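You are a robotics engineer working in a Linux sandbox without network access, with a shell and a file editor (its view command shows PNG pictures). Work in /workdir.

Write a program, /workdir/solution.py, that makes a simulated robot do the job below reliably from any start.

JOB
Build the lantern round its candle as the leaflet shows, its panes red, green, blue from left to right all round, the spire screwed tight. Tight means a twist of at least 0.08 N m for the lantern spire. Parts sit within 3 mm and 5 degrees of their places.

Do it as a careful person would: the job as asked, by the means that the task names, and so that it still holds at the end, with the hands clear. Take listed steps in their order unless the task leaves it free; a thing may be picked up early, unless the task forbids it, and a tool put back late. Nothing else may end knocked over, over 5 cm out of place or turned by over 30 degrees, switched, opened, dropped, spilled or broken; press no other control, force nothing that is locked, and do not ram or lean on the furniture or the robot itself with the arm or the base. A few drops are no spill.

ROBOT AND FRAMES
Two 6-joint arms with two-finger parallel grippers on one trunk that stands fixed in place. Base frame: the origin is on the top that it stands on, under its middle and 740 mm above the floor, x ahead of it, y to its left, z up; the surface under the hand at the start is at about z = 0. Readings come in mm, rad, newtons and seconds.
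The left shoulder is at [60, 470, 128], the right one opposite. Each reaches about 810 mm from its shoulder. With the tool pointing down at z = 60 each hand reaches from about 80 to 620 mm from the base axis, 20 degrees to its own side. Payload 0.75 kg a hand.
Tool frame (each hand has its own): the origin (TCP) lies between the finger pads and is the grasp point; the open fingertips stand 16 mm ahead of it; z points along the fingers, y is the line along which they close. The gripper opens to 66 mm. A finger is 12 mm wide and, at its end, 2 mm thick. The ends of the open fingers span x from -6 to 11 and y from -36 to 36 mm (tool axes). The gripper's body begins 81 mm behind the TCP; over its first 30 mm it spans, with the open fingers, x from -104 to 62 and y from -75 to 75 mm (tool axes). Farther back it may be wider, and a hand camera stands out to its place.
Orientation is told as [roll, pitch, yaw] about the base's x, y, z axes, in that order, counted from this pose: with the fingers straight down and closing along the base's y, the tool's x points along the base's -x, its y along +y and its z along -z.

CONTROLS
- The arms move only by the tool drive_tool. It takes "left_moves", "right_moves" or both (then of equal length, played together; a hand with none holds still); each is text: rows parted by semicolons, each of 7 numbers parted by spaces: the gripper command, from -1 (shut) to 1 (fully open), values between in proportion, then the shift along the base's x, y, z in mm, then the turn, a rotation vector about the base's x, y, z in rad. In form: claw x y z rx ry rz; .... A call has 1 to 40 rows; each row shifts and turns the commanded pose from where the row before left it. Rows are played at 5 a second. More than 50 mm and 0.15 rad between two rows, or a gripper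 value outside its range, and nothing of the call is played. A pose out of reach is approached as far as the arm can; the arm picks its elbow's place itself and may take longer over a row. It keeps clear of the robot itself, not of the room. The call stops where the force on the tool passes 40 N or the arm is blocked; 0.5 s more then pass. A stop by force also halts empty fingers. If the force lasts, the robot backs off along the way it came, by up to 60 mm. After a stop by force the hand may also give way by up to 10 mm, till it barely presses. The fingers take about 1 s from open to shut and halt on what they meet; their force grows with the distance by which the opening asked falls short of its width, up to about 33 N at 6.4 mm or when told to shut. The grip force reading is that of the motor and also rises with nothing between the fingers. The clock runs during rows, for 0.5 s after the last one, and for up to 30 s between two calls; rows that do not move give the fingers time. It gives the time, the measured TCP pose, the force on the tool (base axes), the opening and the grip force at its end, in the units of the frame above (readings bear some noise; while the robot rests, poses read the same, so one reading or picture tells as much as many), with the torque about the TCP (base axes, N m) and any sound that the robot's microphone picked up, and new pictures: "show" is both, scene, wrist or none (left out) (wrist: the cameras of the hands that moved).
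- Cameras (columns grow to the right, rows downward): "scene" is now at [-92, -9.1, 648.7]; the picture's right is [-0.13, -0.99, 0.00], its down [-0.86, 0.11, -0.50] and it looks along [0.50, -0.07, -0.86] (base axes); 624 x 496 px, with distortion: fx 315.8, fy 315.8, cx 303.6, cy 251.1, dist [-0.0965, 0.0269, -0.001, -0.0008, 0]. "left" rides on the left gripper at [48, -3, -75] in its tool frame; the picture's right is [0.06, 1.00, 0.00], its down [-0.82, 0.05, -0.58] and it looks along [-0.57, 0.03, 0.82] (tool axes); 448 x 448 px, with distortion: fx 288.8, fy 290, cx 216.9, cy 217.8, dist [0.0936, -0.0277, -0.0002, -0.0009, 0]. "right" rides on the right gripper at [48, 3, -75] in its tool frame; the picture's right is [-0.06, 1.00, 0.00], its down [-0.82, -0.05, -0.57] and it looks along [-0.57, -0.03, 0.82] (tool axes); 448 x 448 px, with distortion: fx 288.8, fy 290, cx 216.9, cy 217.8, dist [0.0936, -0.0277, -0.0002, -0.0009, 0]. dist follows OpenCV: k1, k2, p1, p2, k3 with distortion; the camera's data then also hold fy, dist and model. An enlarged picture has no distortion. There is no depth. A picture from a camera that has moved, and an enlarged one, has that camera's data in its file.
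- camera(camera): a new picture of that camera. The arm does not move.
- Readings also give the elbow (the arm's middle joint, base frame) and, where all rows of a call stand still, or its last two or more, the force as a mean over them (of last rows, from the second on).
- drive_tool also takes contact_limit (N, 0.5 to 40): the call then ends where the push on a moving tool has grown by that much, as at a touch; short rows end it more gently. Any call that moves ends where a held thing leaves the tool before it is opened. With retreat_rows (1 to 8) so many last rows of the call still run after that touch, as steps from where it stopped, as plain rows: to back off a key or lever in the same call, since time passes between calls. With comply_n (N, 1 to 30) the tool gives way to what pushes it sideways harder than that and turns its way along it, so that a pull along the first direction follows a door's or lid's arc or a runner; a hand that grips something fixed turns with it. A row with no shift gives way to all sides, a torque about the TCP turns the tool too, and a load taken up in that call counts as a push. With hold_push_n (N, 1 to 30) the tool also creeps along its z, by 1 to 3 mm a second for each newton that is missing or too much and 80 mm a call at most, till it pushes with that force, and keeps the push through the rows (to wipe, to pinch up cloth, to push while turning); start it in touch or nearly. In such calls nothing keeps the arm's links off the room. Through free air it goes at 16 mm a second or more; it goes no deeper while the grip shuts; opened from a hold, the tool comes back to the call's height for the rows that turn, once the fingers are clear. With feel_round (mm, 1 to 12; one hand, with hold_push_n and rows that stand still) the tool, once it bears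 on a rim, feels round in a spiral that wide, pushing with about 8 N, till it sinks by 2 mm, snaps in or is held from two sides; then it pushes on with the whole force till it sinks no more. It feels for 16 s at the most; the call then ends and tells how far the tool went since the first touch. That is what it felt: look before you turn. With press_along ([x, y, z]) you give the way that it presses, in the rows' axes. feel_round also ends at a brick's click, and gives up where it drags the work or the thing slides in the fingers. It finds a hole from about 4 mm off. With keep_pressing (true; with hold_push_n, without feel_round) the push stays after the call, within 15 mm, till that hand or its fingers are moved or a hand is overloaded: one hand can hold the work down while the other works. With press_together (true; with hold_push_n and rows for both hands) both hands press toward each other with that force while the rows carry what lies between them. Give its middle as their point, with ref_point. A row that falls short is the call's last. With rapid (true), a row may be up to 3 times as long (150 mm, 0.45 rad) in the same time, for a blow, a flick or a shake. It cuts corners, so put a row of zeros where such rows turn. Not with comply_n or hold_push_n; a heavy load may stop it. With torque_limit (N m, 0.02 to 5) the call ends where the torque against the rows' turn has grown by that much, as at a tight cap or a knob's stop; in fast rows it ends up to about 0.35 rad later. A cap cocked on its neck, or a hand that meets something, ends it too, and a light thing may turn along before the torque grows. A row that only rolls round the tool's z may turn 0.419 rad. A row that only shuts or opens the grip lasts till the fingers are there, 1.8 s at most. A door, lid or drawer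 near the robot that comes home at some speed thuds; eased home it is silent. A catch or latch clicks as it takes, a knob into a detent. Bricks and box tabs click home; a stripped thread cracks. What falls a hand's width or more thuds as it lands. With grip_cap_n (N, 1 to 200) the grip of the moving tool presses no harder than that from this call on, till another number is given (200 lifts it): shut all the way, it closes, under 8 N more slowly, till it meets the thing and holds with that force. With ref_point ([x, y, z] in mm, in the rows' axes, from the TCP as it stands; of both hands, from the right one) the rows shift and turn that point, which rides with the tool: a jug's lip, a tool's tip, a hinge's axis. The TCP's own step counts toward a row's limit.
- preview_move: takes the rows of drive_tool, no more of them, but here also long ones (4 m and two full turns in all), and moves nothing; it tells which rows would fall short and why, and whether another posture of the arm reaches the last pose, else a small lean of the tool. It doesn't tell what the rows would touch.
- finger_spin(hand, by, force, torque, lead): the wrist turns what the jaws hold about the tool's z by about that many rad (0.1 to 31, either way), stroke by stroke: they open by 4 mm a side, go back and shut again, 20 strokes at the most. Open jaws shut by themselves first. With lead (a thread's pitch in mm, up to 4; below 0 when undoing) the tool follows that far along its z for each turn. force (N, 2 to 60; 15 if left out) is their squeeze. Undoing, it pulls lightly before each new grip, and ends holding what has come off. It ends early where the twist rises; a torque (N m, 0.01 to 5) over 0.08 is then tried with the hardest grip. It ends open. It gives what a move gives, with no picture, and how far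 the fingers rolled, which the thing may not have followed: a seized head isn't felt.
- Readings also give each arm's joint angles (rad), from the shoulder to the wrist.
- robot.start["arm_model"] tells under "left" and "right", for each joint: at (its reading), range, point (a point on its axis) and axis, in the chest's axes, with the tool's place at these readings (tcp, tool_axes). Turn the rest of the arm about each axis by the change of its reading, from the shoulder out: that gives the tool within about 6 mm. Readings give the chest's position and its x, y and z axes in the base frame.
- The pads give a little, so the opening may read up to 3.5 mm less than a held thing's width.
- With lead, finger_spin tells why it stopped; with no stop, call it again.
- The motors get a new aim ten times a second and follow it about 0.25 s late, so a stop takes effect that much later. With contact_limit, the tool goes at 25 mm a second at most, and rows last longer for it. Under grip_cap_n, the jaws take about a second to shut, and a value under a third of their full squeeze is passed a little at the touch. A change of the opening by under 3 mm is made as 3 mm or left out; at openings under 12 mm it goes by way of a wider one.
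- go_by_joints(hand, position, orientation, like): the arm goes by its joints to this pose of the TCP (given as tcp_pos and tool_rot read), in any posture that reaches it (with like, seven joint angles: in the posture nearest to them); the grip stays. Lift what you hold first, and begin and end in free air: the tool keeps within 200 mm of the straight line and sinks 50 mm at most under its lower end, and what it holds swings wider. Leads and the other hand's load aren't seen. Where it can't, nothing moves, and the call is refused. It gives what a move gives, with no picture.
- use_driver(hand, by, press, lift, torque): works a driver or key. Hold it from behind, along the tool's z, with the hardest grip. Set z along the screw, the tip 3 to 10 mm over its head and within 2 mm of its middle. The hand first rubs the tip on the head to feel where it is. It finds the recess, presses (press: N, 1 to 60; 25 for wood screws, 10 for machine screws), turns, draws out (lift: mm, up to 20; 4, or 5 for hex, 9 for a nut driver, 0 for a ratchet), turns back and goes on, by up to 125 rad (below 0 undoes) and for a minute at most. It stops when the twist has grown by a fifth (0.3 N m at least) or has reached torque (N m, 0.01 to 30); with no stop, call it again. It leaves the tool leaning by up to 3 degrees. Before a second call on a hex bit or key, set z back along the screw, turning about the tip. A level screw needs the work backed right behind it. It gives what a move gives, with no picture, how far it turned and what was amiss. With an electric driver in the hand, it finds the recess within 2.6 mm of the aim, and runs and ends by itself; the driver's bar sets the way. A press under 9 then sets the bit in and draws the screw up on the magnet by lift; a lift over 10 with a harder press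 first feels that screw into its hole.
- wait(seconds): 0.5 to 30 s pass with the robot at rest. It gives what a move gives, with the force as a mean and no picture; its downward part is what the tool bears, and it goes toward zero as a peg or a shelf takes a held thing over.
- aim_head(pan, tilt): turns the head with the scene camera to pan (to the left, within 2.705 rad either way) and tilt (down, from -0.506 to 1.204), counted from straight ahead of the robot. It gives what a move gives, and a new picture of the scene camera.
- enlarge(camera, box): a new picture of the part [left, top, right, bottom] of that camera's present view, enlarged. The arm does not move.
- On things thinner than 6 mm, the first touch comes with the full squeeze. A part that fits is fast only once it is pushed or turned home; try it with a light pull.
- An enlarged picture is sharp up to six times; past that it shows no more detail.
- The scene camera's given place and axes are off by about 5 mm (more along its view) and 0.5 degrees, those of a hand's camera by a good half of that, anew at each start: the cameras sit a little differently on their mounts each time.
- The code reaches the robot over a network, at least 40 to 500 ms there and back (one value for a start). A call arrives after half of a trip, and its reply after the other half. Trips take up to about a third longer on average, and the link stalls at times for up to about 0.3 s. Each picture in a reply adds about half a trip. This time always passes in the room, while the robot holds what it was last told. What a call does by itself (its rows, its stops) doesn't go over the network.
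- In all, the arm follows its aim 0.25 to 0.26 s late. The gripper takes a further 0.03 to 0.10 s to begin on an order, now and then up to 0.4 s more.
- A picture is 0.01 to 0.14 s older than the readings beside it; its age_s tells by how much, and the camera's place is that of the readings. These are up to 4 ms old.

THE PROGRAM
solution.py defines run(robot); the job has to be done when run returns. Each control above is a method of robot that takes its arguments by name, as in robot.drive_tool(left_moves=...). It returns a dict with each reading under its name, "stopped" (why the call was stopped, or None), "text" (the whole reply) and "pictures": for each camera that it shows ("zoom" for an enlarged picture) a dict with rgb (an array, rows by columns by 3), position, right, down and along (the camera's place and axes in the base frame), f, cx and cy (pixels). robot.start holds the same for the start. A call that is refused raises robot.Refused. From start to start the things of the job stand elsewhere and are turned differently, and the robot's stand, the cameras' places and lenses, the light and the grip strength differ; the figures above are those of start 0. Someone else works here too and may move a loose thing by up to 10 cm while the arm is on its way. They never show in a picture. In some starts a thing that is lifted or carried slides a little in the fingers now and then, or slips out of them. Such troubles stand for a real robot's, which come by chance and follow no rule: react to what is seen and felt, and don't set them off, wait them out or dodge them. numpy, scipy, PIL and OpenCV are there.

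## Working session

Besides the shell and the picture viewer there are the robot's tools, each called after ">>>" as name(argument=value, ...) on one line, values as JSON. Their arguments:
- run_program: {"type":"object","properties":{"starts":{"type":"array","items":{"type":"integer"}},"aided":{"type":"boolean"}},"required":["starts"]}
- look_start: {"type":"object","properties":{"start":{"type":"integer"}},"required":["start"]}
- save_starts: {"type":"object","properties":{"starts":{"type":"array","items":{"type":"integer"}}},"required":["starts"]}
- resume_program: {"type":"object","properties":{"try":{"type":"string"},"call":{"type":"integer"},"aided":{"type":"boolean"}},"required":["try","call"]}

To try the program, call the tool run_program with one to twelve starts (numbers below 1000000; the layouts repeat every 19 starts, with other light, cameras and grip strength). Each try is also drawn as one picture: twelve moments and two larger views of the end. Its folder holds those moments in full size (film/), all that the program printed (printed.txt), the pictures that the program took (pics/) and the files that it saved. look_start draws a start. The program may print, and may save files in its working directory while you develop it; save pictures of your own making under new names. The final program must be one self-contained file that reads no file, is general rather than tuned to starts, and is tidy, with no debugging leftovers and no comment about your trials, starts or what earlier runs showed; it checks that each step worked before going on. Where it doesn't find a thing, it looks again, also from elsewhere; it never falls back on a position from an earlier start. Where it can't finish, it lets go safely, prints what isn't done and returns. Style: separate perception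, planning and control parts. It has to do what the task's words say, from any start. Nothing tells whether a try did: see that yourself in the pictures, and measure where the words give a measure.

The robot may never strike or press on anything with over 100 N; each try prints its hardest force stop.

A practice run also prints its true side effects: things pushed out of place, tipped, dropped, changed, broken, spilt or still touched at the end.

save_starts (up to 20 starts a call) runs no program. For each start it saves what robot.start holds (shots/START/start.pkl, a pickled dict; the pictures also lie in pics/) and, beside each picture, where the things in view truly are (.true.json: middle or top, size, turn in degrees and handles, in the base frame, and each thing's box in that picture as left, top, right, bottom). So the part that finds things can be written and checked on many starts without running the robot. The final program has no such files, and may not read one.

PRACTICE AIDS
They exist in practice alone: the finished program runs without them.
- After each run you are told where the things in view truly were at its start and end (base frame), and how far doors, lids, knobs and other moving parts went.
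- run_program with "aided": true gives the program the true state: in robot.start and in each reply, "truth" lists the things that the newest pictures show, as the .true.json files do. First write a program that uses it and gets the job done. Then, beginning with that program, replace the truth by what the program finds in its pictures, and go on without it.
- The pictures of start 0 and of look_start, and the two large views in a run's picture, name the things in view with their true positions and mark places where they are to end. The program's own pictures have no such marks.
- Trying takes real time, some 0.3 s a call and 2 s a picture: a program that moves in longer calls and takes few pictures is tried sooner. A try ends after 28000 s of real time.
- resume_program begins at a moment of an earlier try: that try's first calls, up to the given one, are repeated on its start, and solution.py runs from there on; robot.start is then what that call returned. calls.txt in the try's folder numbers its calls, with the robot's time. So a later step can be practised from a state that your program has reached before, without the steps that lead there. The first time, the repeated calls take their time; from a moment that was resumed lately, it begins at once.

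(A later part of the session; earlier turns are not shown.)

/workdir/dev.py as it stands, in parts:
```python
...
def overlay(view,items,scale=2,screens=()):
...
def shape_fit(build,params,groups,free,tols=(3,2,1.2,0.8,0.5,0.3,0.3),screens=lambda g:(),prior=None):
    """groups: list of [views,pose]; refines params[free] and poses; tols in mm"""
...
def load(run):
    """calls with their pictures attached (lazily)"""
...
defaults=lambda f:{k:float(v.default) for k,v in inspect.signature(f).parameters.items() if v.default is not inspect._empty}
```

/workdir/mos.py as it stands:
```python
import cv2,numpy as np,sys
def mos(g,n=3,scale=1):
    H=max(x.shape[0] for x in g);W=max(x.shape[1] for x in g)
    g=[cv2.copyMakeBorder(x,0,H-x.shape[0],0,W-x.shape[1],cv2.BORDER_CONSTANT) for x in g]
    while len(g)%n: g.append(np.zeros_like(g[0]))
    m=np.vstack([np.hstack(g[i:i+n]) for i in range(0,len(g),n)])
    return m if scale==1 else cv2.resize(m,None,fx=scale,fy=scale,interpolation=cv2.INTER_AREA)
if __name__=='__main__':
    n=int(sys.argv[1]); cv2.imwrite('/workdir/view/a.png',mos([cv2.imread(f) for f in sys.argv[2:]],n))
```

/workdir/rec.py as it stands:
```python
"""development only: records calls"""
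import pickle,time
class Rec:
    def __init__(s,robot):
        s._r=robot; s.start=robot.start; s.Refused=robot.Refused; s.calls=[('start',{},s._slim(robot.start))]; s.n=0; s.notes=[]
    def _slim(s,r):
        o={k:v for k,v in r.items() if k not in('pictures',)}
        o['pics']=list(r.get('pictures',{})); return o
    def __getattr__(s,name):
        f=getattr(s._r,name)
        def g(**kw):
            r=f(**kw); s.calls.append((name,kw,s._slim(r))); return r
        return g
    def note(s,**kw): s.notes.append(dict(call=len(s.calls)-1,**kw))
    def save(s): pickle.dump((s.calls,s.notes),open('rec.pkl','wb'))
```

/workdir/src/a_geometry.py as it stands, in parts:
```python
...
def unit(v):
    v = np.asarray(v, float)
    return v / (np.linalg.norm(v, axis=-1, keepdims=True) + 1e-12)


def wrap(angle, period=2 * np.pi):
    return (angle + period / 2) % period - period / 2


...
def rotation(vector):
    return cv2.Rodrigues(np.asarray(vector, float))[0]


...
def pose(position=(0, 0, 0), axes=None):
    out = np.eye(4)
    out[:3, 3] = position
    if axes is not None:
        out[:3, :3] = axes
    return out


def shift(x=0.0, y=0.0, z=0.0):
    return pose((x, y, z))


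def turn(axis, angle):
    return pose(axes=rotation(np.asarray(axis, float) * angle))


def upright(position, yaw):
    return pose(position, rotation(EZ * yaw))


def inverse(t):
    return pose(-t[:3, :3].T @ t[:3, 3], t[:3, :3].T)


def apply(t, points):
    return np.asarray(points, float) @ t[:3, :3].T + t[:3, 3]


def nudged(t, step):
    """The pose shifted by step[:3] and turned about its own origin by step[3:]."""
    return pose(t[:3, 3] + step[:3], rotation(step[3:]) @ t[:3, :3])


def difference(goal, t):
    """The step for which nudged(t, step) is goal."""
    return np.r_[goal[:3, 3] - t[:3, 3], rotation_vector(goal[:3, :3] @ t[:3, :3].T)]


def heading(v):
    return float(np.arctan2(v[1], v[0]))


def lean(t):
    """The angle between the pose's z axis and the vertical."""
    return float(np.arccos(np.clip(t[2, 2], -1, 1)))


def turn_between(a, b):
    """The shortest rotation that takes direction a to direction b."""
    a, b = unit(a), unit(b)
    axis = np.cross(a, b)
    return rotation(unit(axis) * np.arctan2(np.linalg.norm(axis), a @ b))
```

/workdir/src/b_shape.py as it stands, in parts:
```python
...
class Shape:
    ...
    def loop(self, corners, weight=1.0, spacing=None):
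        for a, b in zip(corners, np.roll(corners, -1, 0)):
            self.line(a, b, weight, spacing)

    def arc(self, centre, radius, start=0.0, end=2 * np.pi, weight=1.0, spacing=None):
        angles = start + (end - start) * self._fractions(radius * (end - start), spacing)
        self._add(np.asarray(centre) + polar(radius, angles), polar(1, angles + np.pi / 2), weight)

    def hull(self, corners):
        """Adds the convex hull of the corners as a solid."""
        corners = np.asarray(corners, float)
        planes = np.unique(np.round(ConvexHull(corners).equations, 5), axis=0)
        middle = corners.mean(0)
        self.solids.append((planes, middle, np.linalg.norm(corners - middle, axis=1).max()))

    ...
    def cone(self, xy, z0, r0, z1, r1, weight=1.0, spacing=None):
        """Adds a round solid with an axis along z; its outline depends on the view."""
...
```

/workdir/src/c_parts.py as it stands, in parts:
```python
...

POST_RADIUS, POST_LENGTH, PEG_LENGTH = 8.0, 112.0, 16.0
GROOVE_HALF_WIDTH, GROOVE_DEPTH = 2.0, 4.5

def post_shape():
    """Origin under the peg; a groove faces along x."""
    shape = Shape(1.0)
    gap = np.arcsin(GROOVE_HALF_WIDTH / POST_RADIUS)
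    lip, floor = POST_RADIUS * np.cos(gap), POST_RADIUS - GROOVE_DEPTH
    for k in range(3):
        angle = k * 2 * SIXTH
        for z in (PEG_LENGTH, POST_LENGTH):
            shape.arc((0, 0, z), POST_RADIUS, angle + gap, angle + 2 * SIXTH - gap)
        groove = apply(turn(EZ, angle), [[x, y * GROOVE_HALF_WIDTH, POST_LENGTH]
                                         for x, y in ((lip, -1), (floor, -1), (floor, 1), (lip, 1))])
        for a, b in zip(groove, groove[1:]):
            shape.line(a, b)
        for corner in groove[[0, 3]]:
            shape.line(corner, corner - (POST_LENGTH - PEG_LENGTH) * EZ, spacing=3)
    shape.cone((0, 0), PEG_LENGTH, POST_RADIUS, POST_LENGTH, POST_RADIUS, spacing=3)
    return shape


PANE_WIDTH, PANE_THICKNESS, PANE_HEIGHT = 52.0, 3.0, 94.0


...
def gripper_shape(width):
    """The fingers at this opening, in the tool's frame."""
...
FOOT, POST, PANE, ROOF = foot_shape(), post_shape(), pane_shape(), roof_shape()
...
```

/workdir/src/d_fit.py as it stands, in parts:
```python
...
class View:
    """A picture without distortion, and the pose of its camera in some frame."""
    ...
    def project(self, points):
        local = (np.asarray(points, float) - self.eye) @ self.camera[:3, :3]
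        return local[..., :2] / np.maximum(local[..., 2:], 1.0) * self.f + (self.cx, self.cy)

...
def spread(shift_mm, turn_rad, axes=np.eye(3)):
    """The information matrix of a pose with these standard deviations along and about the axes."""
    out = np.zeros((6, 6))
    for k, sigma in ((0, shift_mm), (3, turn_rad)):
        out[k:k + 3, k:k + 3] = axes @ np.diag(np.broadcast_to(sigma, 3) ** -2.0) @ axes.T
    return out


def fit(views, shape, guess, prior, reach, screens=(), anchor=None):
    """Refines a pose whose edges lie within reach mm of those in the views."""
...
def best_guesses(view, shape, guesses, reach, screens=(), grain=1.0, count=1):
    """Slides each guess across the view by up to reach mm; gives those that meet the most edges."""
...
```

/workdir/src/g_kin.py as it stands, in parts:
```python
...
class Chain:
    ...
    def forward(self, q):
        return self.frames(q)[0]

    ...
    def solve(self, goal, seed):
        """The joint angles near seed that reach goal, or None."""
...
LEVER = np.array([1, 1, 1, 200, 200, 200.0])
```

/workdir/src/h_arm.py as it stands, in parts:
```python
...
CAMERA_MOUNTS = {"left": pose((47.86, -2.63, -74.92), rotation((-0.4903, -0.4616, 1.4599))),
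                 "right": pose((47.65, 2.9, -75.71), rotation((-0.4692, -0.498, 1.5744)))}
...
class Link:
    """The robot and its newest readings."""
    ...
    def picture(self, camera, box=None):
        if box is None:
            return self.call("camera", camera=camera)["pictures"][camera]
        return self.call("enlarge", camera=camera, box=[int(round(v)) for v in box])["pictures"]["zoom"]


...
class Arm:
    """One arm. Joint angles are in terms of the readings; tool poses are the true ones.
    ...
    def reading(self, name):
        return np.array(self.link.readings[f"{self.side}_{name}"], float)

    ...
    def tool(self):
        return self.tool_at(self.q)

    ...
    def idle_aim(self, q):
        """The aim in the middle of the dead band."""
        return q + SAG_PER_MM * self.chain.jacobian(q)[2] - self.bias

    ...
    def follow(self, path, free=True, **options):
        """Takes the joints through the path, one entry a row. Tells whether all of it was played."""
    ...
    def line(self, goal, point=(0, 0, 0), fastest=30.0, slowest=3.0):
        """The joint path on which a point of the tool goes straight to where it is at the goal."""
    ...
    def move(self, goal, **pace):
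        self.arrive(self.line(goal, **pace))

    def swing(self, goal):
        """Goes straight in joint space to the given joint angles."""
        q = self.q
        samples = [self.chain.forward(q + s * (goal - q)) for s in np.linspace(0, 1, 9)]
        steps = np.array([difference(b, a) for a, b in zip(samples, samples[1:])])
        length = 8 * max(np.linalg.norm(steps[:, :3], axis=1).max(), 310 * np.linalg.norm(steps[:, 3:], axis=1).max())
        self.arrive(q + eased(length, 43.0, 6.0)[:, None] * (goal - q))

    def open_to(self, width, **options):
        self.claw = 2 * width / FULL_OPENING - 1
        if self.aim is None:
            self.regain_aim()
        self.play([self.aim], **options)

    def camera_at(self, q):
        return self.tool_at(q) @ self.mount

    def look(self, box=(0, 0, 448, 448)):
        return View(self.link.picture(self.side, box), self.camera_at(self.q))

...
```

```bash
cd /workdir; cat > src/f_calibration.py <<'E'
from h_arm import *
from scipy.optimize import least_squares
# =============================================================================
# Perception: where the hand and its camera truly are
# =============================================================================


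def camera_mount(view, width):
    """The camera's pose in the tool's frame, from a view of the fingers placed at the nominal one."""
    fingers = gripper_shape(width)
    fingers.solids = []
    guesses = best_guesses(view, fingers, [np.eye(4)], 8, grain=0.6)
    found = fit([view], fingers, guesses[0], spread(2.5, 0.003), 4, anchor=np.eye(4))
    return inverse(found.pose) @ view.camera, found.support


def joint_offsets(arm, sightings, foot):
    """The offsets of the joint readings with which all sightings of the foot agree.

    A sighting holds the readings and the foot's pose in the camera's frame.
    Also gives the foot's pose and the worst misfit in mm.
    """
    def foot_pose(x):
        return nudged(foot, np.r_[x[6:8], 0, 0, 0, x[8]])

    def misfits(x):
        return np.array([difference(arm.chain.forward(q + x[:6]) @ arm.mount @ seen, foot_pose(x)) * LEVER
                         for q, seen in sightings])

    doubt = np.array([0.02, 0.02, 0.03, 0.04, 0.04, 0.06, 6.0, 6.0, 0.03])
    x = least_squares(lambda x: np.r_[misfits(x).ravel() / 0.6, x / doubt], np.zeros(9), x_scale=doubt).x
    return x[:6], foot_pose(x), np.abs(misfits(x)).max()
E
cat > exp.py <<'E'
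"""development helpers for experiments"""
import sys,pickle,os; sys.path[:0]=['/workdir','/workdir/src']
from f_calibration import *
from rec import Rec
np.set_printoptions(precision=2,suppress=True,linewidth=200)
DD=np.array([1,1,1,57.3,57.3,57.3])
def orient(az,tilt=0,roll=0): return rotation(EZ*az)@rotation(-EY*tilt)@rotation(EZ*roll)@FINGERS_DOWN
def azimuth(arm,p): return heading(np.asarray(p)-arm.chain.points[1])
def sight(arm,R,target,dist,a=15*DEG):
    return pose(np.asarray(target)-R@(dist*np.array([-np.sin(a),0,np.cos(a)])+arm.mount[:3,3]),R)
def posture(arm,tool):
    w=apply(tool,(0,0,-200))-arm.chain.points[1]
    if np.linalg.norm(w)>600: return None
    q=np.array([-heading(w),0.4,1.0,0,1.6,0])
    q[5]=wrap(heading(-tool[:3,0]*1+np.cross(tool[:3,1],EZ))+q[0])
    q=arm.chain.solve(tool,q)
    if q is None: return None
    q=q-arm.offsets; q[5]=wrap(q[5])
    if (q<arm.chain.limits[:,0]+0.04).any() or (q>arm.chain.limits[:,1]-0.04).any(): return None
    return q
def go(arm,tool):
    q=posture(arm,tool); assert q is not None,('unreachable',tool[:3,3]); arm.swing(q)
    print(' go',tool[:3,3],'err',(arm.q-q)*1000)
def truth(link,name):
    return [t for t in link.readings.get('truth',[]) if name in t['name']]
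def tpose(t,dyaw=0): return upright([*t['centre'][:2],t['foot_top_z'][0]],np.radians(t['yaw']+dyaw))
def see_foot(arm,foot,reach=10,yaws=(0,),screens=()):
    v=arm.look(); sc=[arm.fingers(),*screens]
    G=best_guesses(v,FOOT,[foot@turn(EZ,a*DEG) for a in yaws],reach,sc,grain=1.5)[0]
    f=fit([v],FOOT,G,spread(20,0.1),5,sc); f=fit([v],FOOT,f.pose,spread(20,0.1),2,sc)
    return v,f
def calibrate(arm,foot,specs=((0,0),(25,90),(25,-90),(20,160))):
    S=[]; az=azimuth(arm,foot[:3,3])
    for tilt,roll in specs:
        for extra in (0,10,20,30):
            T=sight(arm,orient(az,(tilt+extra)*DEG,roll*DEG),foot[:3,3]+(0,0,25),260)
            if posture(arm,T) is not None: break
        go(arm,T)
        v,f=see_foot(arm,foot if not S else est,45 if not S else 25,(-8,-4,0,4,8))
        if not S:
            w=View(arm.link.picture(arm.side,(60,110,388,330)),CAMERA_MOUNTS[arm.side])
            arm.mount,sup=camera_mount(w,arm.width); print('mount',difference(arm.mount,CAMERA_MOUNTS[arm.side])*DD,sup)
        S.append((arm.q,inverse(v.camera)@f.pose))
        arm.offsets,est,worst=joint_offsets(arm,S,foot)
        print('support %.2f'%f.support,'offsets',arm.offsets*1000,'foot',difference(est,foot)*DD,'worst %.2f'%worst)
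    return est
def stash(robot,arms,name,**extra):
    pickle.dump(dict(arms={s:{k:getattr(a,k) for k in('offsets','mount','band','bias','claw','aim','chain')} for s,a in arms.items()},**extra),open(f'{name}.pkl','wb'))
    print('STASH',name,'after call',len(robot.calls)-1)
def setup(robot,saved=None):
    robot=Rec(robot); link=Link(robot)
    if saved:
        S=pickle.load(open(saved,'rb')); robot.start=dict(robot.start)
        st=pickle.load(open('/workdir/shots/0/start.pkl','rb'))
        for k,v in st.items(): robot.start.setdefault(k,v); link.readings.setdefault(k,v)
    arms={s:Arm(link,s) for s in('left','right')}
    if saved:
        for s,a in arms.items(): a.__dict__.update(S['arms'][s])
        return robot,link,arms,S
    return robot,link,arms
def state(arm,tag=''):
    print(tag,'t %.1f'%arm.link.readings['time_s'],'tcp',arm.tool[:3,3],'lag',None if arm.aim is None else (arm.idle_aim(arm.q)-arm.aim)*1000,'F',arm.reading('force'),'w',arm.width,arm.reading('grip_force'),arm.link.readings['stopped'])
E
cat > solution.py <<'E'
import sys; sys.path[:0]=['/workdir','/workdir/src']
from exp import *
def run(robot):
    robot,link,arms=setup(robot); L,R=arms['left'],arms['right']
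    try:
        T={n:truth(link,n) for n in('foot','post','pane','roof','candle','spire')}
        foot=tpose(T['foot'][0],90)
        go(R,pose((380,-470,280),FINGERS_DOWN))
        foot=calibrate(L,foot)
        az=azimuth(L,foot[:3,3])
        G=pose(foot[:3,3]+(0,0,36),orient(az))
        go(L,shift(z=100)@G); L.open_to(48); L.move(G); state(L,'at cup')
        L.open_to(0); state(L,'shut'); L.look()
        L.move(shift(z=15)@G); state(L,'lifted'); L.look()
        goal=np.array([200,0,0])
        G2=pose(goal+(0,0,36),orient(az))
        L.move(shift(z=15)@G2); state(L,'moved'); link.picture('scene')
        L.follow(L.line(shift(z=-2)@G2),free=False); state(L,'down')
        L.open_to(66); L.move(shift(z=130)@G2)
        foot=upright(goal,heading(foot[:3,0]))
        v,f=see_foot(L,foot,15,(-4,0,4)); print('foot now',difference(f.pose,foot)*DD,f.support); foot=upright([*f.pose[:2,3],0],heading(f.pose[:3,0]))
        go(L,pose((330,400,280),FINGERS_DOWN))
        footR=calibrate(R,foot)
        go(R,pose((330,-400,280),FINGERS_DOWN))
        stash(robot,arms,'cal',foot=foot,footR=footR,T=T)
    finally: robot.save()
E
```

```text
(no output)
```

>>> run_program(starts=[0], aided=true)

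```text
start 0: the program ran to its end; ended at 82 s after 36 calls; force stops 0; side effects: none; picture: runs/007_start0/film.png
truly, at the start (base frame, mm): lantern foot middle [207.0, 67.0, 17.0], turned -107.0 degrees; candle stub middle [135.0, -138.0, 30.0], turned -128.0 degrees; lantern post middle [204.0, 327.0, 66.0], turned 15.0 degrees; lantern post middle [219.0, 269.0, 66.0], turned 15.0 degrees; lantern post middle [234.0, 211.0, 66.0], turned 15.0 degrees; lantern post middle [262.0, 343.0, 66.0], turned 15.0 degrees; lantern post middle [277.0, 285.0, 66.0], turned 15.0 degrees; lantern post middle [292.0, 227.0, 66.0], turned 15.0 degrees; red pane middle [219.0, -301.0, 57.0], turned -124.0 degrees; green pane middle [231.0, -408.0, 57.0], turned -124.0 degrees; blue pane middle [264.0, -233.0, 57.0], turned -124.0 degrees; red pane middle [322.0, -271.0, 57.0], turned -124.0 degrees; green pane middle [173.0, -369.0, 57.0], turned -124.0 degrees; blue pane middle [277.0, -340.0, 57.0], turned -124.0 degrees; lantern roof middle [499.0, -228.0, 40.0], turned 82.0 degrees; lantern spire middle [79.0, 208.0, 14.0], turned -166.0 degrees
truly, at the end (base frame, mm): lantern foot middle [199.0, 4.0, 17.0], turned -99.0 degrees; candle stub middle [135.0, -138.0, 30.0], turned -128.0 degrees; lantern post middle [204.0, 327.0, 66.0], turned 15.0 degrees; lantern post middle [219.0, 269.0, 66.0], turned 15.0 degrees; lantern post middle [234.0, 211.0, 66.0], turned 15.0 degrees; lantern post middle [262.0, 343.0, 66.0], turned 15.0 degrees; lantern post middle [277.0, 285.0, 66.0], turned 15.0 degrees; lantern post middle [292.0, 227.0, 66.0], turned 15.0 degrees; red pane middle [219.0, -301.0, 57.0], turned -124.0 degrees; green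 pane middle [231.0, -408.0, 57.0], turned -124.0 degrees; blue pane middle [264.0, -233.0, 57.0], turned -124.0 degrees; red pane middle [322.0, -271.0, 57.0], turned -124.0 degrees; green pane middle [173.0, -369.0, 57.0], turned -124.0 degrees; blue pane middle [277.0, -340.0, 57.0], turned -124.0 degrees; lantern roof middle [499.0, -228.0, 40.0], turned 82.0 degrees; lantern spire middle [79.0, 208.0, 14.0], turned -166.0 degrees
201.22] err [ 0.15 -3.61 -0.71 -0.1  -1.18 -1.72]
mount [ 0.47  0.28 -2.59  0.09  0.07 -0.33] 1.0
support 0.96 offsets [ -3.15  -2.14   1.36  23.58 -15.55  21.9 ] foot [ 0.32 -1.32  0.    0.    0.   -0.31] worst 0.05
 go [163.33 131.45 181.37] err [-1.29 -8.57 -2.67 -2.84 -2.65  2.79]
support 0.89 offsets [ -3.78  -5.48   6.02  23.76 -17.3   18.65] foot [ 0.24 -0.73  0.    0.    0.   -0.47] worst 0.19
 go [200.41 140.43 183.35] err [-2.21 12.54 -5.52  3.66  5.69 -0.97]
support 0.95 offsets [ -2.73  -5.71   6.33  23.72 -16.52  25.83] foot [-0.31 -0.46  0.    0.    0.   -0.07] worst 0.79
 go [183.97 104.8  193.97] err [ 1.75 13.31 -4.74 -5.94  7.54 -2.61]
support 0.96 offsets [ -2.92  -5.44   5.71  23.96 -15.69  25.81] foot [-0.35 -0.44  0.    0.    0.   -0.08] worst 0.74
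 go [206.65  66.56 136.  ] err [-0.31  5.25  2.89  2.86 -1.05 -1.32]
at cup t 34.9 tcp [207.99  66.9   36.46] lag [ -0.31 -17.91  -7.45  -2.12   3.62   5.7 ] F [ 0.2 -1.1  2.8] w 48.0 0.0 None
shut t 36.1 tcp [206.66  66.52  35.94] lag [  1.69 -17.91  -5.44   0.88   0.62   5.7 ] F [-1.7  2.7  1.9] w 30.4 33.2 None
lifted t 38.0 tcp [204.15  70.9   38.92] lag [ 1.69 34.17 13.33 -4.17 -4.04  8.07] F [ -0.3   1.9 -15.9] w 29.8 32.9 None
moved t 40.5 tcp [199.14   2.05  40.49] lag [-3.24 -4.59  9.34 -0.19 -2.85 -3.82] F [ -1.8   9.1 -13. ] w 29.8 33.6 None
down t 41.9 tcp [199.18   1.89  37.59] lag [  0.57  -5.4  -12.01  -0.19  21.23   5.58] F [-0.5  1.9  8. ] w 29.8 33.5 None
foot now [-1.93  3.53  1.09  0.    0.07  7.21] 0.9505466778805721
 go [330. 400. 280.] err [  1.43 -12.55  -4.62  -0.35   1.28   2.  ]
 go [195.36 -16.14 200.43] err [ 1.93  8.19  0.72 -9.02 -4.31 -2.99]
mount [ 3.11 -1.46 -0.98  0.09  0.08  0.18] 1.0
support 0.97 offsets [ 10.86   1.22  -2.03 -51.72   5.91  10.45] foot [ 1.81 -1.9   0.    0.    0.    0.21] worst 0.09
 go [193.69 -70.63 183.72] err [ -4.31  -3.52 -11.81   7.03   8.6   -6.05]
support 0.90 offsets [ 12.2   -6.61  10.2  -52.79   4.28  15.83] foot [ 0.92 -4.18  0.    0.    0.   -0.12] worst 0.66
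 go [161.21 -63.89 182.5 ] err [  1.82  11.96   3.96 -10.53  -6.91   5.73]
support 0.95 offsets [ 11.16  -3.14   4.05 -52.98   6.61   8.06] foot [ 1.49 -3.48  0.    0.    0.    0.26] worst 0.83
 go [189.72 -40.5  194.42] err [ 0.37  7.06  2.19 -1.16 -0.54  6.09]
support 0.96 offsets [ 11.04  -2.83   3.08 -53.14   7.86   7.28] foot [ 1.48 -3.57  0.    0.    0.    0.29] worst 0.83
 go [ 330. -400.  280.] err [-3.56 -7.84  8.47 -2.37 -4.9  -6.55]
STASH cal after call 36
```

```bash
cd /workdir
cat > solution.py <<'E'
import sys; sys.path[:0]=['/workdir','/workdir/src']
from exp import *
def run(robot):
    robot,link,arms,S=setup(robot,'/workdir/runs/007_start0/cal.pkl'); L,R=arms['left'],arms['right']
    try:
        P=tpose(S['T']['post'][2]); az=azimuth(L,P[:3,3])
        G=pose(P[:3,3]+(0,0,87),orient(-75*DEG))@shift(x=-2)
        go(L,shift(z=140)@G); L.look(); robot.note(k='rack',cam=L.camera_at(L.q))
        L.open_to(40); L.move(shift(z=55)@G); L.look((120,40,320,240)); robot.note(k='top',cam=L.camera_at(L.q))
        L.move(G); state(L,'at post'); 
        L.open_to(0); state(L,'shut'); L.look(); robot.note(k='shut',cam=L.camera_at(L.q))
        L.follow(L.line(shift(z=30)@G,fastest=6),free=False); state(L,'lifted'); L.look((130,40,310,220)); robot.note(k='lifted',cam=L.camera_at(L.q),tool=L.tool)
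        L.move(shift(z=140)@G)
        go(L,pose((330,60,260),orient(-60*DEG))); L.look(); robot.note(k='air',cam=L.camera_at(L.q),tool=L.tool); L.look((170,70,270,170)); 
        tip=apply(L.tool,(2,0,82))
        go(R,sight(R,orient(azimuth(R,tip),80*DEG),tip,130,a=12*DEG))
        R.look(); robot.note(k='side',cam=R.camera_at(R.q),tool=L.tool); R.look((160,45,280,165))
        go(L,pose((330,60,260),orient(-20*DEG))); R.look((160,45,280,165)); robot.note(k='side',cam=R.camera_at(R.q),tool=L.tool)
        go(L,pose(tip+(0,0,0),orient(-100*DEG,50*DEG))@shift(-2,0,-82)); R.look((160,45,280,165)); robot.note(k='side',cam=R.camera_at(R.q),tool=L.tool)
        print([(t['centre'],t['yaw'],t['tilt']) for t in truth(link,'post')])
        go(R,pose((330,-400,280),FINGERS_DOWN))
        go(L,pose((330,60,260),orient(-60*DEG)))
        stash(robot,arms,'cal',foot=S['foot'],footR=S['footR'],T=S['T'])
    finally: robot.save()
E
```

```text
(no output)
```

>>> resume_program(try="007_start0", call=36, aided=true)

```text
start 0: the program crashed; ended at 100 s after 14 calls; force stops 0; side effects: fanous post is still touched; picture: runs/008_start0/film.png
truly, at the start (base frame, mm): lantern foot middle [207.0, 67.0, 17.0], turned -107.0 degrees; candle stub middle [135.0, -138.0, 30.0], turned -128.0 degrees; lantern post middle [204.0, 327.0, 66.0], turned 15.0 degrees; lantern post middle [219.0, 269.0, 66.0], turned 15.0 degrees; lantern post middle [234.0, 211.0, 66.0], turned 15.0 degrees; lantern post middle [262.0, 343.0, 66.0], turned 15.0 degrees; lantern post middle [277.0, 285.0, 66.0], turned 15.0 degrees; lantern post middle [292.0, 227.0, 66.0], turned 15.0 degrees; red pane middle [219.0, -301.0, 57.0], turned -124.0 degrees; green pane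 middle [231.0, -408.0, 57.0], turned -124.0 degrees; blue pane middle [264.0, -233.0, 57.0], turned -124.0 degrees; red pane middle [322.0, -271.0, 57.0], turned -124.0 degrees; green pane middle [173.0, -369.0, 57.0], turned -124.0 degrees; blue pane middle [277.0, -340.0, 57.0], turned -124.0 degrees; lantern roof middle [499.0, -228.0, 40.0], turned 82.0 degrees; lantern spire middle [79.0, 208.0, 14.0], turned -166.0 degrees
truly, at the end (base frame, mm): lantern foot middle [199.0, 4.0, 17.0], turned -99.0 degrees; candle stub middle [135.0, -138.0, 30.0], turned -128.0 degrees; lantern post middle [203.0, 327.0, 66.0], turned 15.0 degrees; lantern post middle [219.0, 269.0, 66.0], turned 15.0 degrees; lantern post middle [329.0, 62.0, 232.0], turned 30.0 degrees; lantern post middle [261.0, 343.0, 66.0], turned 15.0 degrees; lantern post middle [277.0, 285.0, 66.0], turned 15.0 degrees; lantern post middle [292.0, 227.0, 66.0], turned 15.0 degrees; red pane middle [219.0, -301.0, 57.0], turned -124.0 degrees; green pane middle [231.0, -408.0, 57.0], turned -124.0 degrees; blue pane middle [264.0, -233.0, 57.0], turned -124.0 degrees; red pane middle [322.0, -271.0, 57.0], turned -124.0 degrees; green pane middle [173.0, -369.0, 57.0], turned -124.0 degrees; blue pane middle [277.0, -340.0, 57.0], turned -124.0 degrees; lantern roof middle [499.0, -228.0, 40.0], turned 82.0 degrees; lantern spire middle [79.0, 208.0, 14.0], turned -166.0 degrees
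 go [234.52 209.07 237.  ] err [-0.63 -3.34  5.63  1.11 -6.16 -0.01]
at post t 91.3 tcp [233.57 209.35  96.31] lag [  1.37 -16.15  -5.39   1.15   2.2    4.57] F [-0.8 -1.1  2.4] w 39.8 0.0 None
shut t 92.6 tcp [233.38 209.95  95.51] lag [  1.37 -16.13  -2.38   0.15   0.2    4.57] F [-0.1  1.1  5.1] w 14.4 33.1 None
lifted t 94.8 tcp [234.01 209.8  127.42] lag [-0.63 12.1   9.67  1.14 -2.71 -6.09] F [-0.7 -0.1 -4.8] w 14.4 32.9 None
 go [330.  60. 260.] err [-0.59  0.12 -6.81  0.89  6.77  1.22]
Traceback (most recent call last):
  File "solution.py", line 16, in run
    go(R,sight(R,orient(azimuth(R,tip),80*DEG),tip,130,a=12*DEG))
    ~~^^^^^^^^^^^^^^^^^^^^^^^^^^^^^^^^^^^^^^^^^^^^^^^^^^^^^^^^^^^
  File "/workdir/exp.py", line 22, in go
    q=posture(arm,tool); assert q is not None,('unreachable',tool[:3,3]); arm.swing(q)
                                ^^^^^^^^^^^^^
AssertionError: ('unreachable', array([309.39,  21.04, 211.97]))
```

```bash
cd /workdir; tail -16 runs/008_start0/calls.txt | cut -c1-120; ls runs/008_start0/pics; python3 mos.py 3 runs/008_start0/pics/*zoom.png
```

```text
35 74.3 s enlarge
36 82.0 s drive_tool
37 85.4 s drive_tool
38 85.5 s enlarge
39 86.9 s drive_tool
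40 89.1 s drive_tool
41 89.3 s enlarge
42 91.3 s drive_tool
43 92.6 s drive_tool
44 92.7 s enlarge
45 94.8 s drive_tool
46 94.9 s enlarge
47 97.4 s drive_tool
48 100.0 s drive_tool
49 100.1 s enlarge
50 100.3 s enlarge
050_zoom.json
050_zoom.png
054_zoom.json
054_zoom.png
057_zoom.json
057_zoom.png
060_zoom.json
060_zoom.png
064_zoom.json
064_zoom.png
065_zoom.json
065_zoom.png
```

View /workdir/view/a.png

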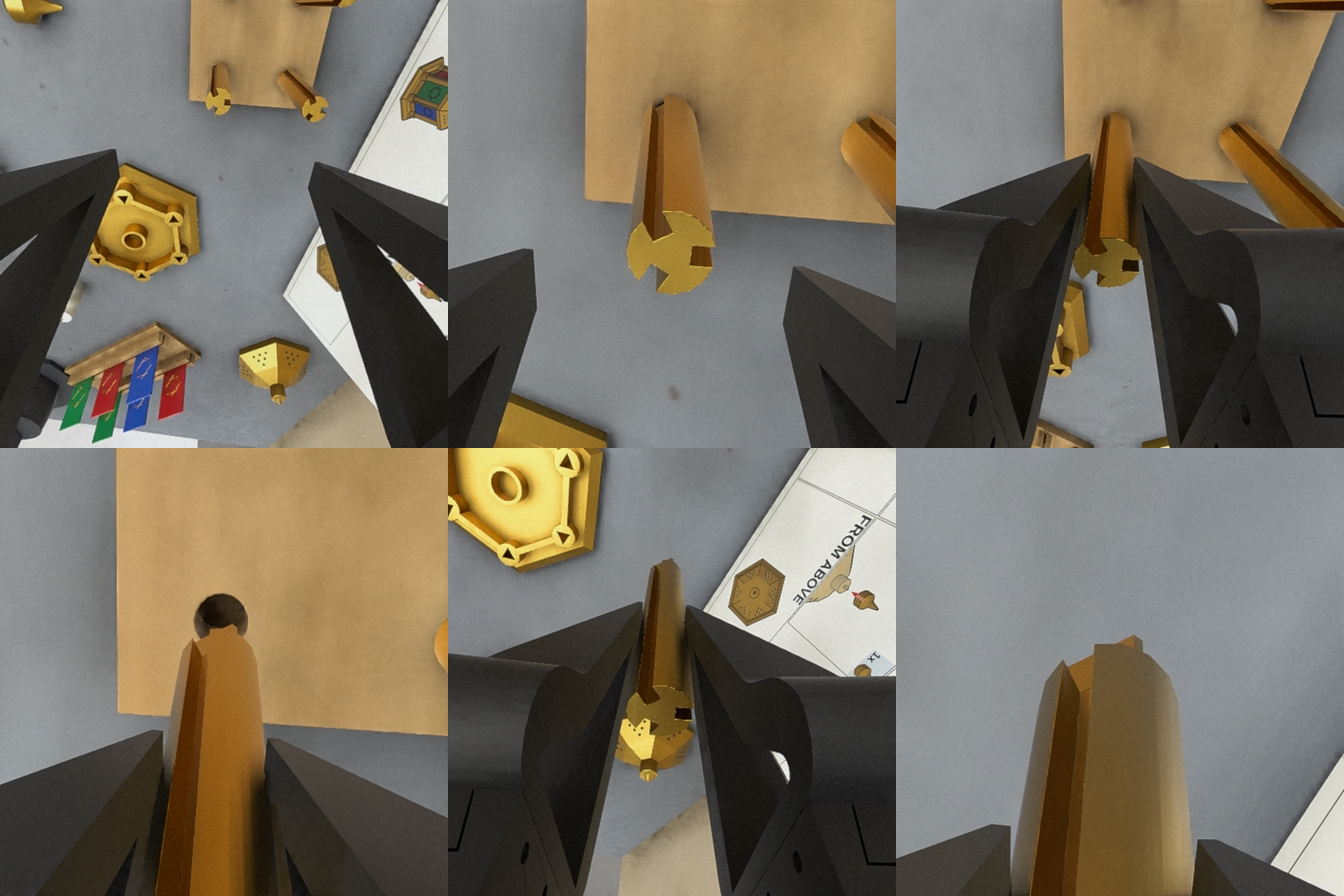

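```bash
cd /workdir; python3 - <<'E'
s=open('exp.py').read()
s=s.replace("q=np.array([-heading(w),0.4,1.0,0,1.6,0])","q=np.array([-heading(w),0.4,1.0,0,1.7-np.arcsin(np.clip(tool[:2,2]@unit(w[:2]),-1,1)),0])")
s=s.replace("q[5]=wrap(heading(-tool[:3,0]*1+np.cross(tool[:3,1],EZ))+q[0])","x=(turn_between(tool[:3,2],-EZ)@tool[:3,0]); q[5]=wrap(heading(-x)+q[0])")
open('exp.py','w').write(s)
E
cat > solution.py <<'E'
import sys; sys.path[:0]=['/workdir','/workdir/src']
from exp import *
def run(robot):
    robot,link,arms,S=setup(robot,'/workdir/runs/007_start0/cal.pkl'); L,R=arms['left'],arms['right']
    L.aim=None; L.claw=-1
    try:
        tip=np.array([330,40,170.])
        go(L,pose(tip,orient(-60*DEG,35*DEG))@shift(-2,0,-82))
        go(R,sight(R,orient(azimuth(R,tip),55*DEG),tip,130,a=12*DEG))
        for az,tilt,roll in((-60,35,0),(-60,35,60),(-60,0,0),(-90,60,0)):
            go(L,pose(tip,orient(az*DEG,tilt*DEG,roll*DEG))@shift(-2,0,-82))
            u=View(link.picture('right',(0,0,448,448)),R.camera_at(R.q)).project(tip) if False else (217,95)
            R.look((160,40,280,160)); robot.note(k='side',cam=R.camera_at(R.q),tool=L.tool)
            print([(t['centre'],t['yaw'],t['tilt']) for t in truth(link,'post') if t['centre'][2]>80],apply(L.tool,(2,0,31)))
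        go(R,pose((330,-400,280),FINGERS_DOWN))
        go(L,pose((330,60,260),orient(-60*DEG)))
        stash(robot,arms,'cal',foot=S['foot'],footR=S['footR'],T=S['T'])
    finally: robot.save()
E
```

```text
(no output)
```

>>> resume_program(try="008_start0", call=48, aided=true)

```text
start 0: the program crashed; ended at 112 s after 7 calls; force stops 0; side effects: fanous post is still touched; picture: runs/009_start0/film.png
truly, at the start (base frame, mm): lantern foot middle [207.0, 67.0, 17.0], turned -107.0 degrees; candle stub middle [135.0, -138.0, 30.0], turned -128.0 degrees; lantern post middle [204.0, 327.0, 66.0], turned 15.0 degrees; lantern post middle [219.0, 269.0, 66.0], turned 15.0 degrees; lantern post middle [234.0, 211.0, 66.0], turned 15.0 degrees; lantern post middle [262.0, 343.0, 66.0], turned 15.0 degrees; lantern post middle [277.0, 285.0, 66.0], turned 15.0 degrees; lantern post middle [292.0, 227.0, 66.0], turned 15.0 degrees; red pane middle [219.0, -301.0, 57.0], turned -124.0 degrees; green pane middle [231.0, -408.0, 57.0], turned -124.0 degrees; blue pane middle [264.0, -233.0, 57.0], turned -124.0 degrees; red pane middle [322.0, -271.0, 57.0], turned -124.0 degrees; green pane middle [173.0, -369.0, 57.0], turned -124.0 degrees; blue pane middle [277.0, -340.0, 57.0], turned -124.0 degrees; lantern roof middle [499.0, -228.0, 40.0], turned 82.0 degrees; lantern spire middle [79.0, 208.0, 14.0], turned -166.0 degrees
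truly, at the end (base frame, mm): lantern foot middle [199.0, 4.0, 17.0], turned -99.0 degrees; candle stub middle [135.0, -138.0, 30.0], turned -128.0 degrees; lantern post middle [203.0, 327.0, 66.0], turned 15.0 degrees; lantern post middle [219.0, 269.0, 66.0], turned 15.0 degrees; lantern post middle [316.0, 68.0, 214.0], turned 85.0 degrees; lantern post middle [261.0, 343.0, 66.0], turned 15.0 degrees; lantern post middle [277.0, 285.0, 66.0], turned 15.0 degrees; lantern post middle [292.0, 227.0, 66.0], turned 15.0 degrees; red pane middle [219.0, -301.0, 57.0], turned -124.0 degrees; green pane middle [231.0, -408.0, 57.0], turned -124.0 degrees; blue pane middle [264.0, -233.0, 57.0], turned -124.0 degrees; red pane middle [322.0, -271.0, 57.0], turned -124.0 degrees; green pane middle [173.0, -369.0, 57.0], turned -124.0 degrees; blue pane middle [277.0, -340.0, 57.0], turned -124.0 degrees; lantern roof middle [499.0, -228.0, 40.0], turned 82.0 degrees; lantern spire middle [79.0, 208.0, 14.0], turned -166.0 degrees
 go [307.3   79.31 238.32] err [ 1.74 -2.25 -3.22  2.39  2.34 -1.98]
 go [318.3   14.81 218.39] err [ 0.83 -1.72  5.52 -3.95 -5.19  0.51]
 go [307.3   79.31 238.32] err [ 1.74 -6.25  0.78 -2.61 -3.66 -1.98]
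[([315.0, 66.0, 217.0], 30.0, 36)] [315.07  65.16 214.89]
 go [308.39  80.89 237.74] err [-2.83 -1.94  3.06  6.29 -1.12 -1.35]
[([316.0, 68.0, 214.0], 85.0, 35)] [315.26  65.96 211.6 ]
Traceback (most recent call last):
  File "solution.py", line 11, in run
    go(L,pose(tip,orient(az*DEG,tilt*DEG,roll*DEG))@shift(-2,0,-82))
    ~~^^^^^^^^^^^^^^^^^^^^^^^^^^^^^^^^^^^^^^^^^^^^^^^^^^^^^^^^^^^^^^
  File "/workdir/exp.py", line 22, in go
    q=posture(arm,tool); assert q is not None,('unreachable',tool[:3,3]); arm.swing(q)
                                ^^^^^^^^^^^^^
AssertionError: ('unreachable', array([331.  ,  38.27, 252.  ]))
```

```bash
cd /workdir; python3 mos.py 4 runs/009_start0/pics/*zoom.png
```

```text
(no output)
```

View /workdir/view/a.png

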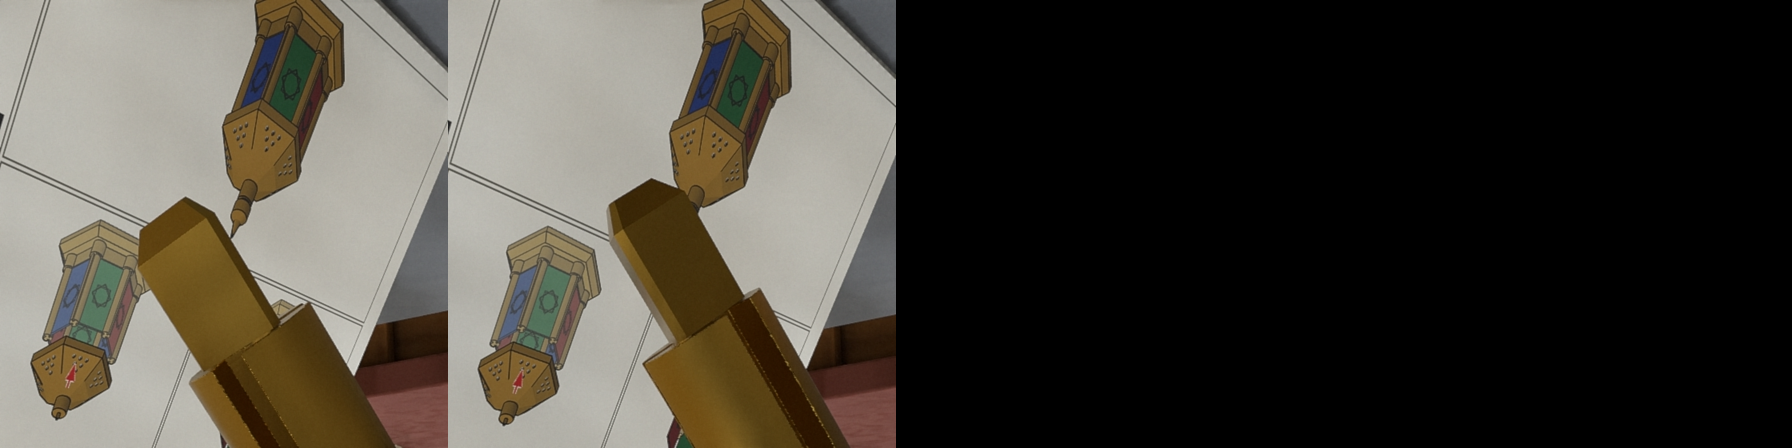

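```bash
cd /workdir; cat > m_peg.py <<'E'
from dev import *
from c_parts import *
calls,notes=load(9)
def post(a=3.4,c=6.2,zt=3.5,at=2.0,L=16,ct=4.0,r=8,w=2):
    s=Shape(0.5)
    def ring(a,c,z):
        h=(2*a-c)/np.sqrt(3)
        return np.vstack([apply(turn(EZ,np.pi+k*2*SIXTH),[[c,-h,z],[c,h,z]]) for k in range(3)])
    T=[ring(at,min(ct,2*at-0.01),0),ring(a,c,zt),ring(a,c,L)]
    for t in T:
        for i in (1,3,5): s.line(t[i],t[(i+1)%6],spacing=np.linalg.norm(t[i]-t[(i+1)%6])/12)
    for lo,hi in zip(T,T[1:]):
        for p,q in zip(lo,hi): s.line(p,q,spacing=np.linalg.norm(p-q)/12)
    s.hull(np.vstack(T))
    g=np.arcsin(w/r)
    for k in range(3):
        s.arc((0,0,L),r,k*2*SIXTH+g,(k+1)*2*SIXTH-g,spacing=0.6)
        for y in(-w,w): s.line(*apply(turn(EZ,k*2*SIXTH),[[r*np.cos(g),y,L],[r*np.cos(g),y,L+20]]))
    s.cone((0,0),L,r,L+20,r)
    return s
groups=[]
for n in notes:
    v=View(picture(calls[n['call']][2]['files'][0]),n['cam'])
    G=[n['tool']@shift(2,0,87)@turn(EX,np.pi)@turn(EZ,a*DEG) for a in range(0,120,5)]
    P=defaults(post)
    g=best_guesses(v,post(**P),G,12,grain=0.3)[0]
    print(np.degrees(heading((inverse(n['tool'])@g)[:3,0])))
    groups.append([[v],g])
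P=shape_fit(post,P,groups,['a','c','zt','at','L','w'],tols=(1.5,1.5,1,1,1,.7,.7,.5,.5,.3,.3,.2,.2))
cv2.imwrite('view/a.png',mos([overlay(g[0][0],[(post(**P),g[1])],2) for g in groups],2))
E
python3 m_peg.py
```

```text
-33.09826526288784
-28.26352858904344
rms px 0.36 support 0.90 {'a': '3.59+-0.01', 'c': '6.00+-0.02', 'zt': '3.11+-0.02', 'at': '1.82+-0.02', 'L': '16.22+-0.03', 'w': '1.90+-0.01'}
```

View /workdir/view/a.png

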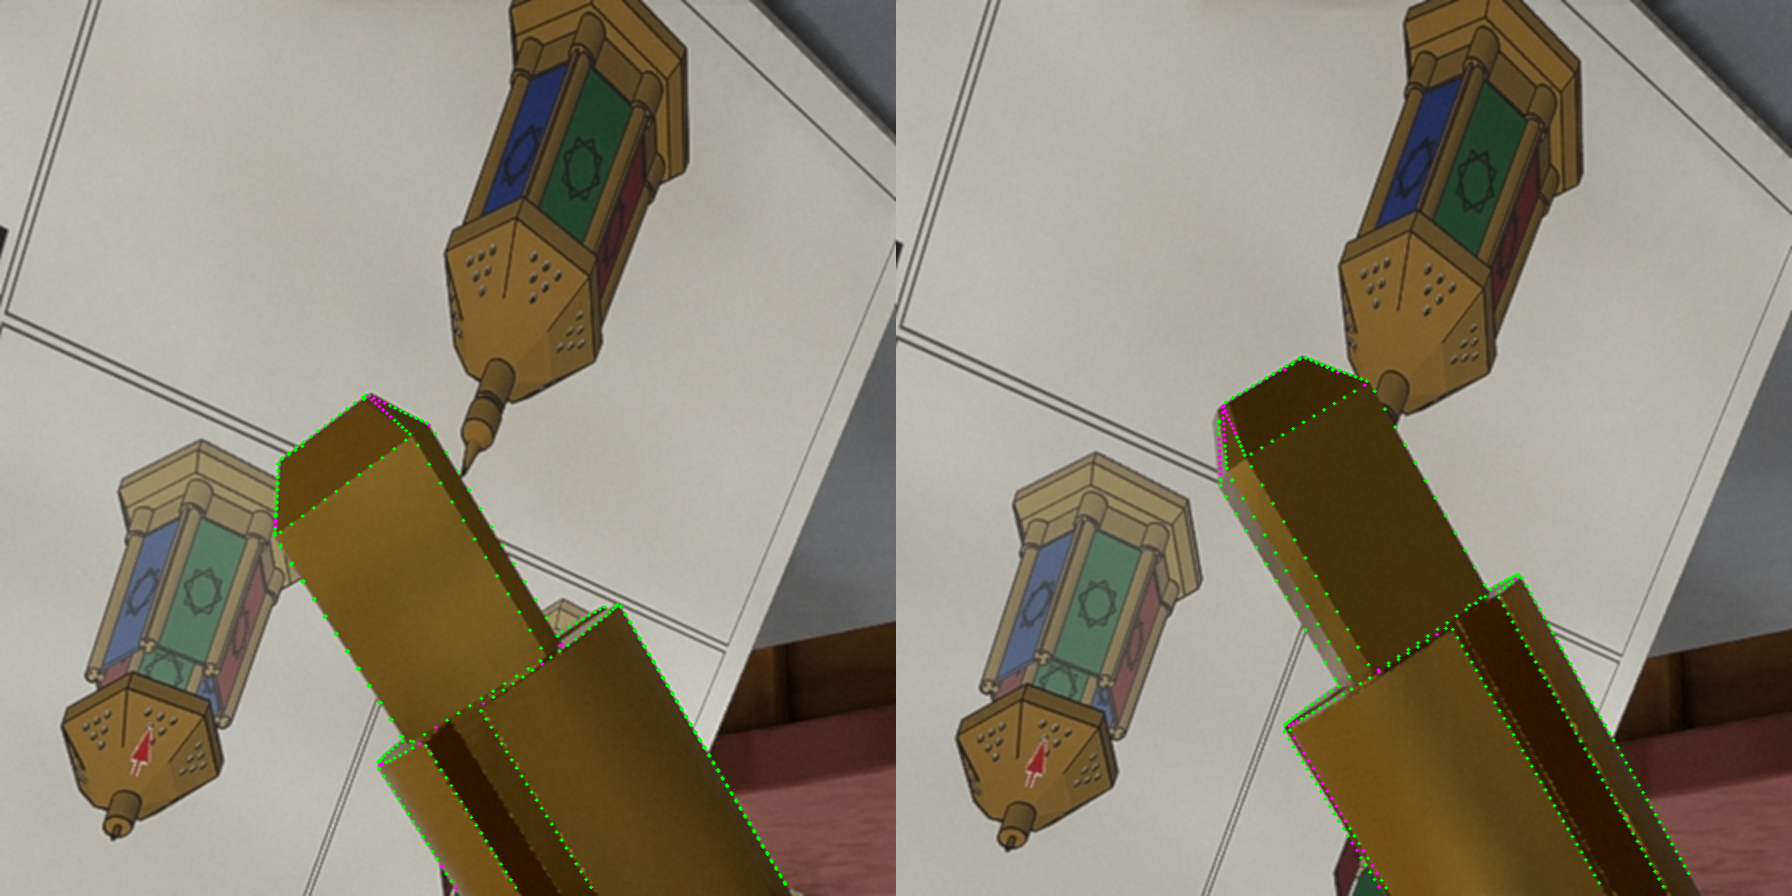

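```bash
cd /workdir; python3 - <<'E'
s=open('src/c_parts.py').read()
s=s.replace("POST_RADIUS, POST_LENGTH, PEG_LENGTH = 8.0, 112.0, 16.0\nGROOVE_HALF_WIDTH, GROOVE_DEPTH = 2.0, 4.5","POST_RADIUS, POST_LENGTH, PEG_LENGTH = 7.92, 112.0, 16.0\nGROOVE_HALF_WIDTH, GROOVE_FLOOR = 1.9, 3.5")
s=s.replace("POST_RADIUS * np.cos(gap), POST_RADIUS - GROOVE_DEPTH","POST_RADIUS * np.cos(gap), GROOVE_FLOOR")
s=s.replace('''    shape.cone((0, 0), PEG_LENGTH, POST_RADIUS, POST_LENGTH, POST_RADIUS, spacing=3)
''','''    shape.cone((0, 0), PEG_LENGTH, POST_RADIUS, POST_LENGTH, POST_RADIUS, spacing=3)
    peg = [np.vstack([apply(turn(EZ, k * 2 * SIXTH), [[-corner, flat, z], [-corner, -flat, z]]) for k in range(3)])
           for z, corner, flat in ((0, 3.5, 0.1), (3, 5.95, 0.65), (PEG_LENGTH, 5.95, 0.65))]
    shape.loop(peg[1], spacing=0.7)
    shape.hull(np.vstack(peg))
''')
open('src/c_parts.py','w').write(s)
E
cat >> exp.py <<'E'
def see_held(arm,shape,held,box,sig=(2.5,1,3),rot=(0.02,0.05,0.06),reach=3,v=None):
    v=v or arm.look(box); tool=arm.tool; sc=[arm.fingers()]
    f=fit([v],shape,tool@held,spread(sig,rot,tool[:3,:3]),reach,sc)
    return v,f,inverse(tool)@f.pose
def show(name,ims,n=3):
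    import dev; cv2.imwrite(name+'.png',dev.mos(ims,n))
def ov(v,items,screens=()):
    import dev; return dev.overlay(v,items,1.4,screens)
E
cat > solution.py <<'E'
import sys; sys.path[:0]=['/workdir','/workdir/src']
from exp import *
def run(robot):
    robot,link,arms,S=setup(robot,'/workdir/runs/007_start0/cal.pkl'); L,R=arms['left'],arms['right']
    L.aim=None; L.claw=-1; foot=S['foot']; ims=[]
    try:
        held=shift(2,0,87)@turn(EX,np.pi)@turn(EZ,30*DEG)
        v,f,held=see_held(L,POST,held,(90,60,350,320)); print('held',f.support,difference(held,shift(2,0,87)@turn(EX,np.pi)@turn(EZ,30*DEG))*DD); ims.append(ov(v,[(POST,f.pose)],[L.fingers()]))
        seats=[foot@turn(EZ,k*SIXTH)@shift(60,0,17) for k in range(6)]
        for k,s in enumerate(seats):
            print(k,s[:3,3],[None if (q:=posture(L,shift(z=30)@s@turn(EZ,m*2*SIXTH)@inverse(held))) is None else q[5].round(2) for m in range(3)])
        for k in np.argsort([s[1,3] for s in seats]):
            ms=[(abs(q[5]),m) for m in range(3) if (q:=posture(L,shift(z=40)@seats[k]@turn(EZ,m*2*SIXTH)@inverse(held))) is not None]
            if ms: break
        rel=turn(EZ,k*SIXTH)@shift(60,0,17)@turn(EZ,min(ms)[1]*2*SIXTH)
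        go(L,shift(z=40)@foot@rel@inverse(held))
        for h in (22,18):
            v=L.look((40,0,400,360)); _,f,held=see_held(L,POST,held,None,v=v)
            sc=[L.fingers(),(POST,f.pose,1)]
            g=fit([v],FOOT,foot,spread(3,0.01),4,sc); foot=g.pose; print('sup',f.support,g.support,'post-seat',difference(f.pose,foot@rel)*DD,'foot',foot[:3,3],np.degrees(lean(foot)))
            ims.append(ov(v,[(POST,f.pose),(FOOT,foot)],[L.fingers()]))
            L.move(shift(z=h)@foot@rel@inverse(held),point=held[:3,3],fastest=8,slowest=1.5); print('at',h,difference(L.tool@held,foot@rel)*DD)
        for h in (12,6,0,-3):
            L.follow(L.line(shift(z=h)@foot@rel@inverse(held),point=held[:3,3],fastest=2,slowest=1),free=False); print('at',h,difference(L.tool@held,foot@rel)*DD); state(L)
        v=L.look((40,0,400,360)); _,f,held=see_held(L,POST,held,None,v=v); ims.append(ov(v,[(POST,f.pose),(FOOT,foot)],[L.fingers()])); print('post-seat',difference(f.pose,foot@rel)*DD)
        L.open_to(30); state(L); L.move(shift(z=60)@L.tool)
        v=L.look((40,0,400,360)); g=fit([v],FOOT,foot,spread(3,0.01),4,[L.fingers(),(POST,foot@rel,1)]); f=fit([v],POST,g.pose@rel,spread(3,0.03),3,[L.fingers()]); print('post-seat',difference(f.pose,g.pose@rel)*DD,f.support,g.support)
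        ims.append(ov(v,[(POST,f.pose),(FOOT,g.pose)],[L.fingers()]))
        print([(t['centre'],t['yaw'],t['tilt']) for t in truth(link,'post') if t['centre'][1]<150])
        stash(robot,arms,'cal',foot=S['foot'],footR=S['footR'],T=S['T'])
    finally: robot.save(); show('ov',ims)
E
```

```text
(no output)
```

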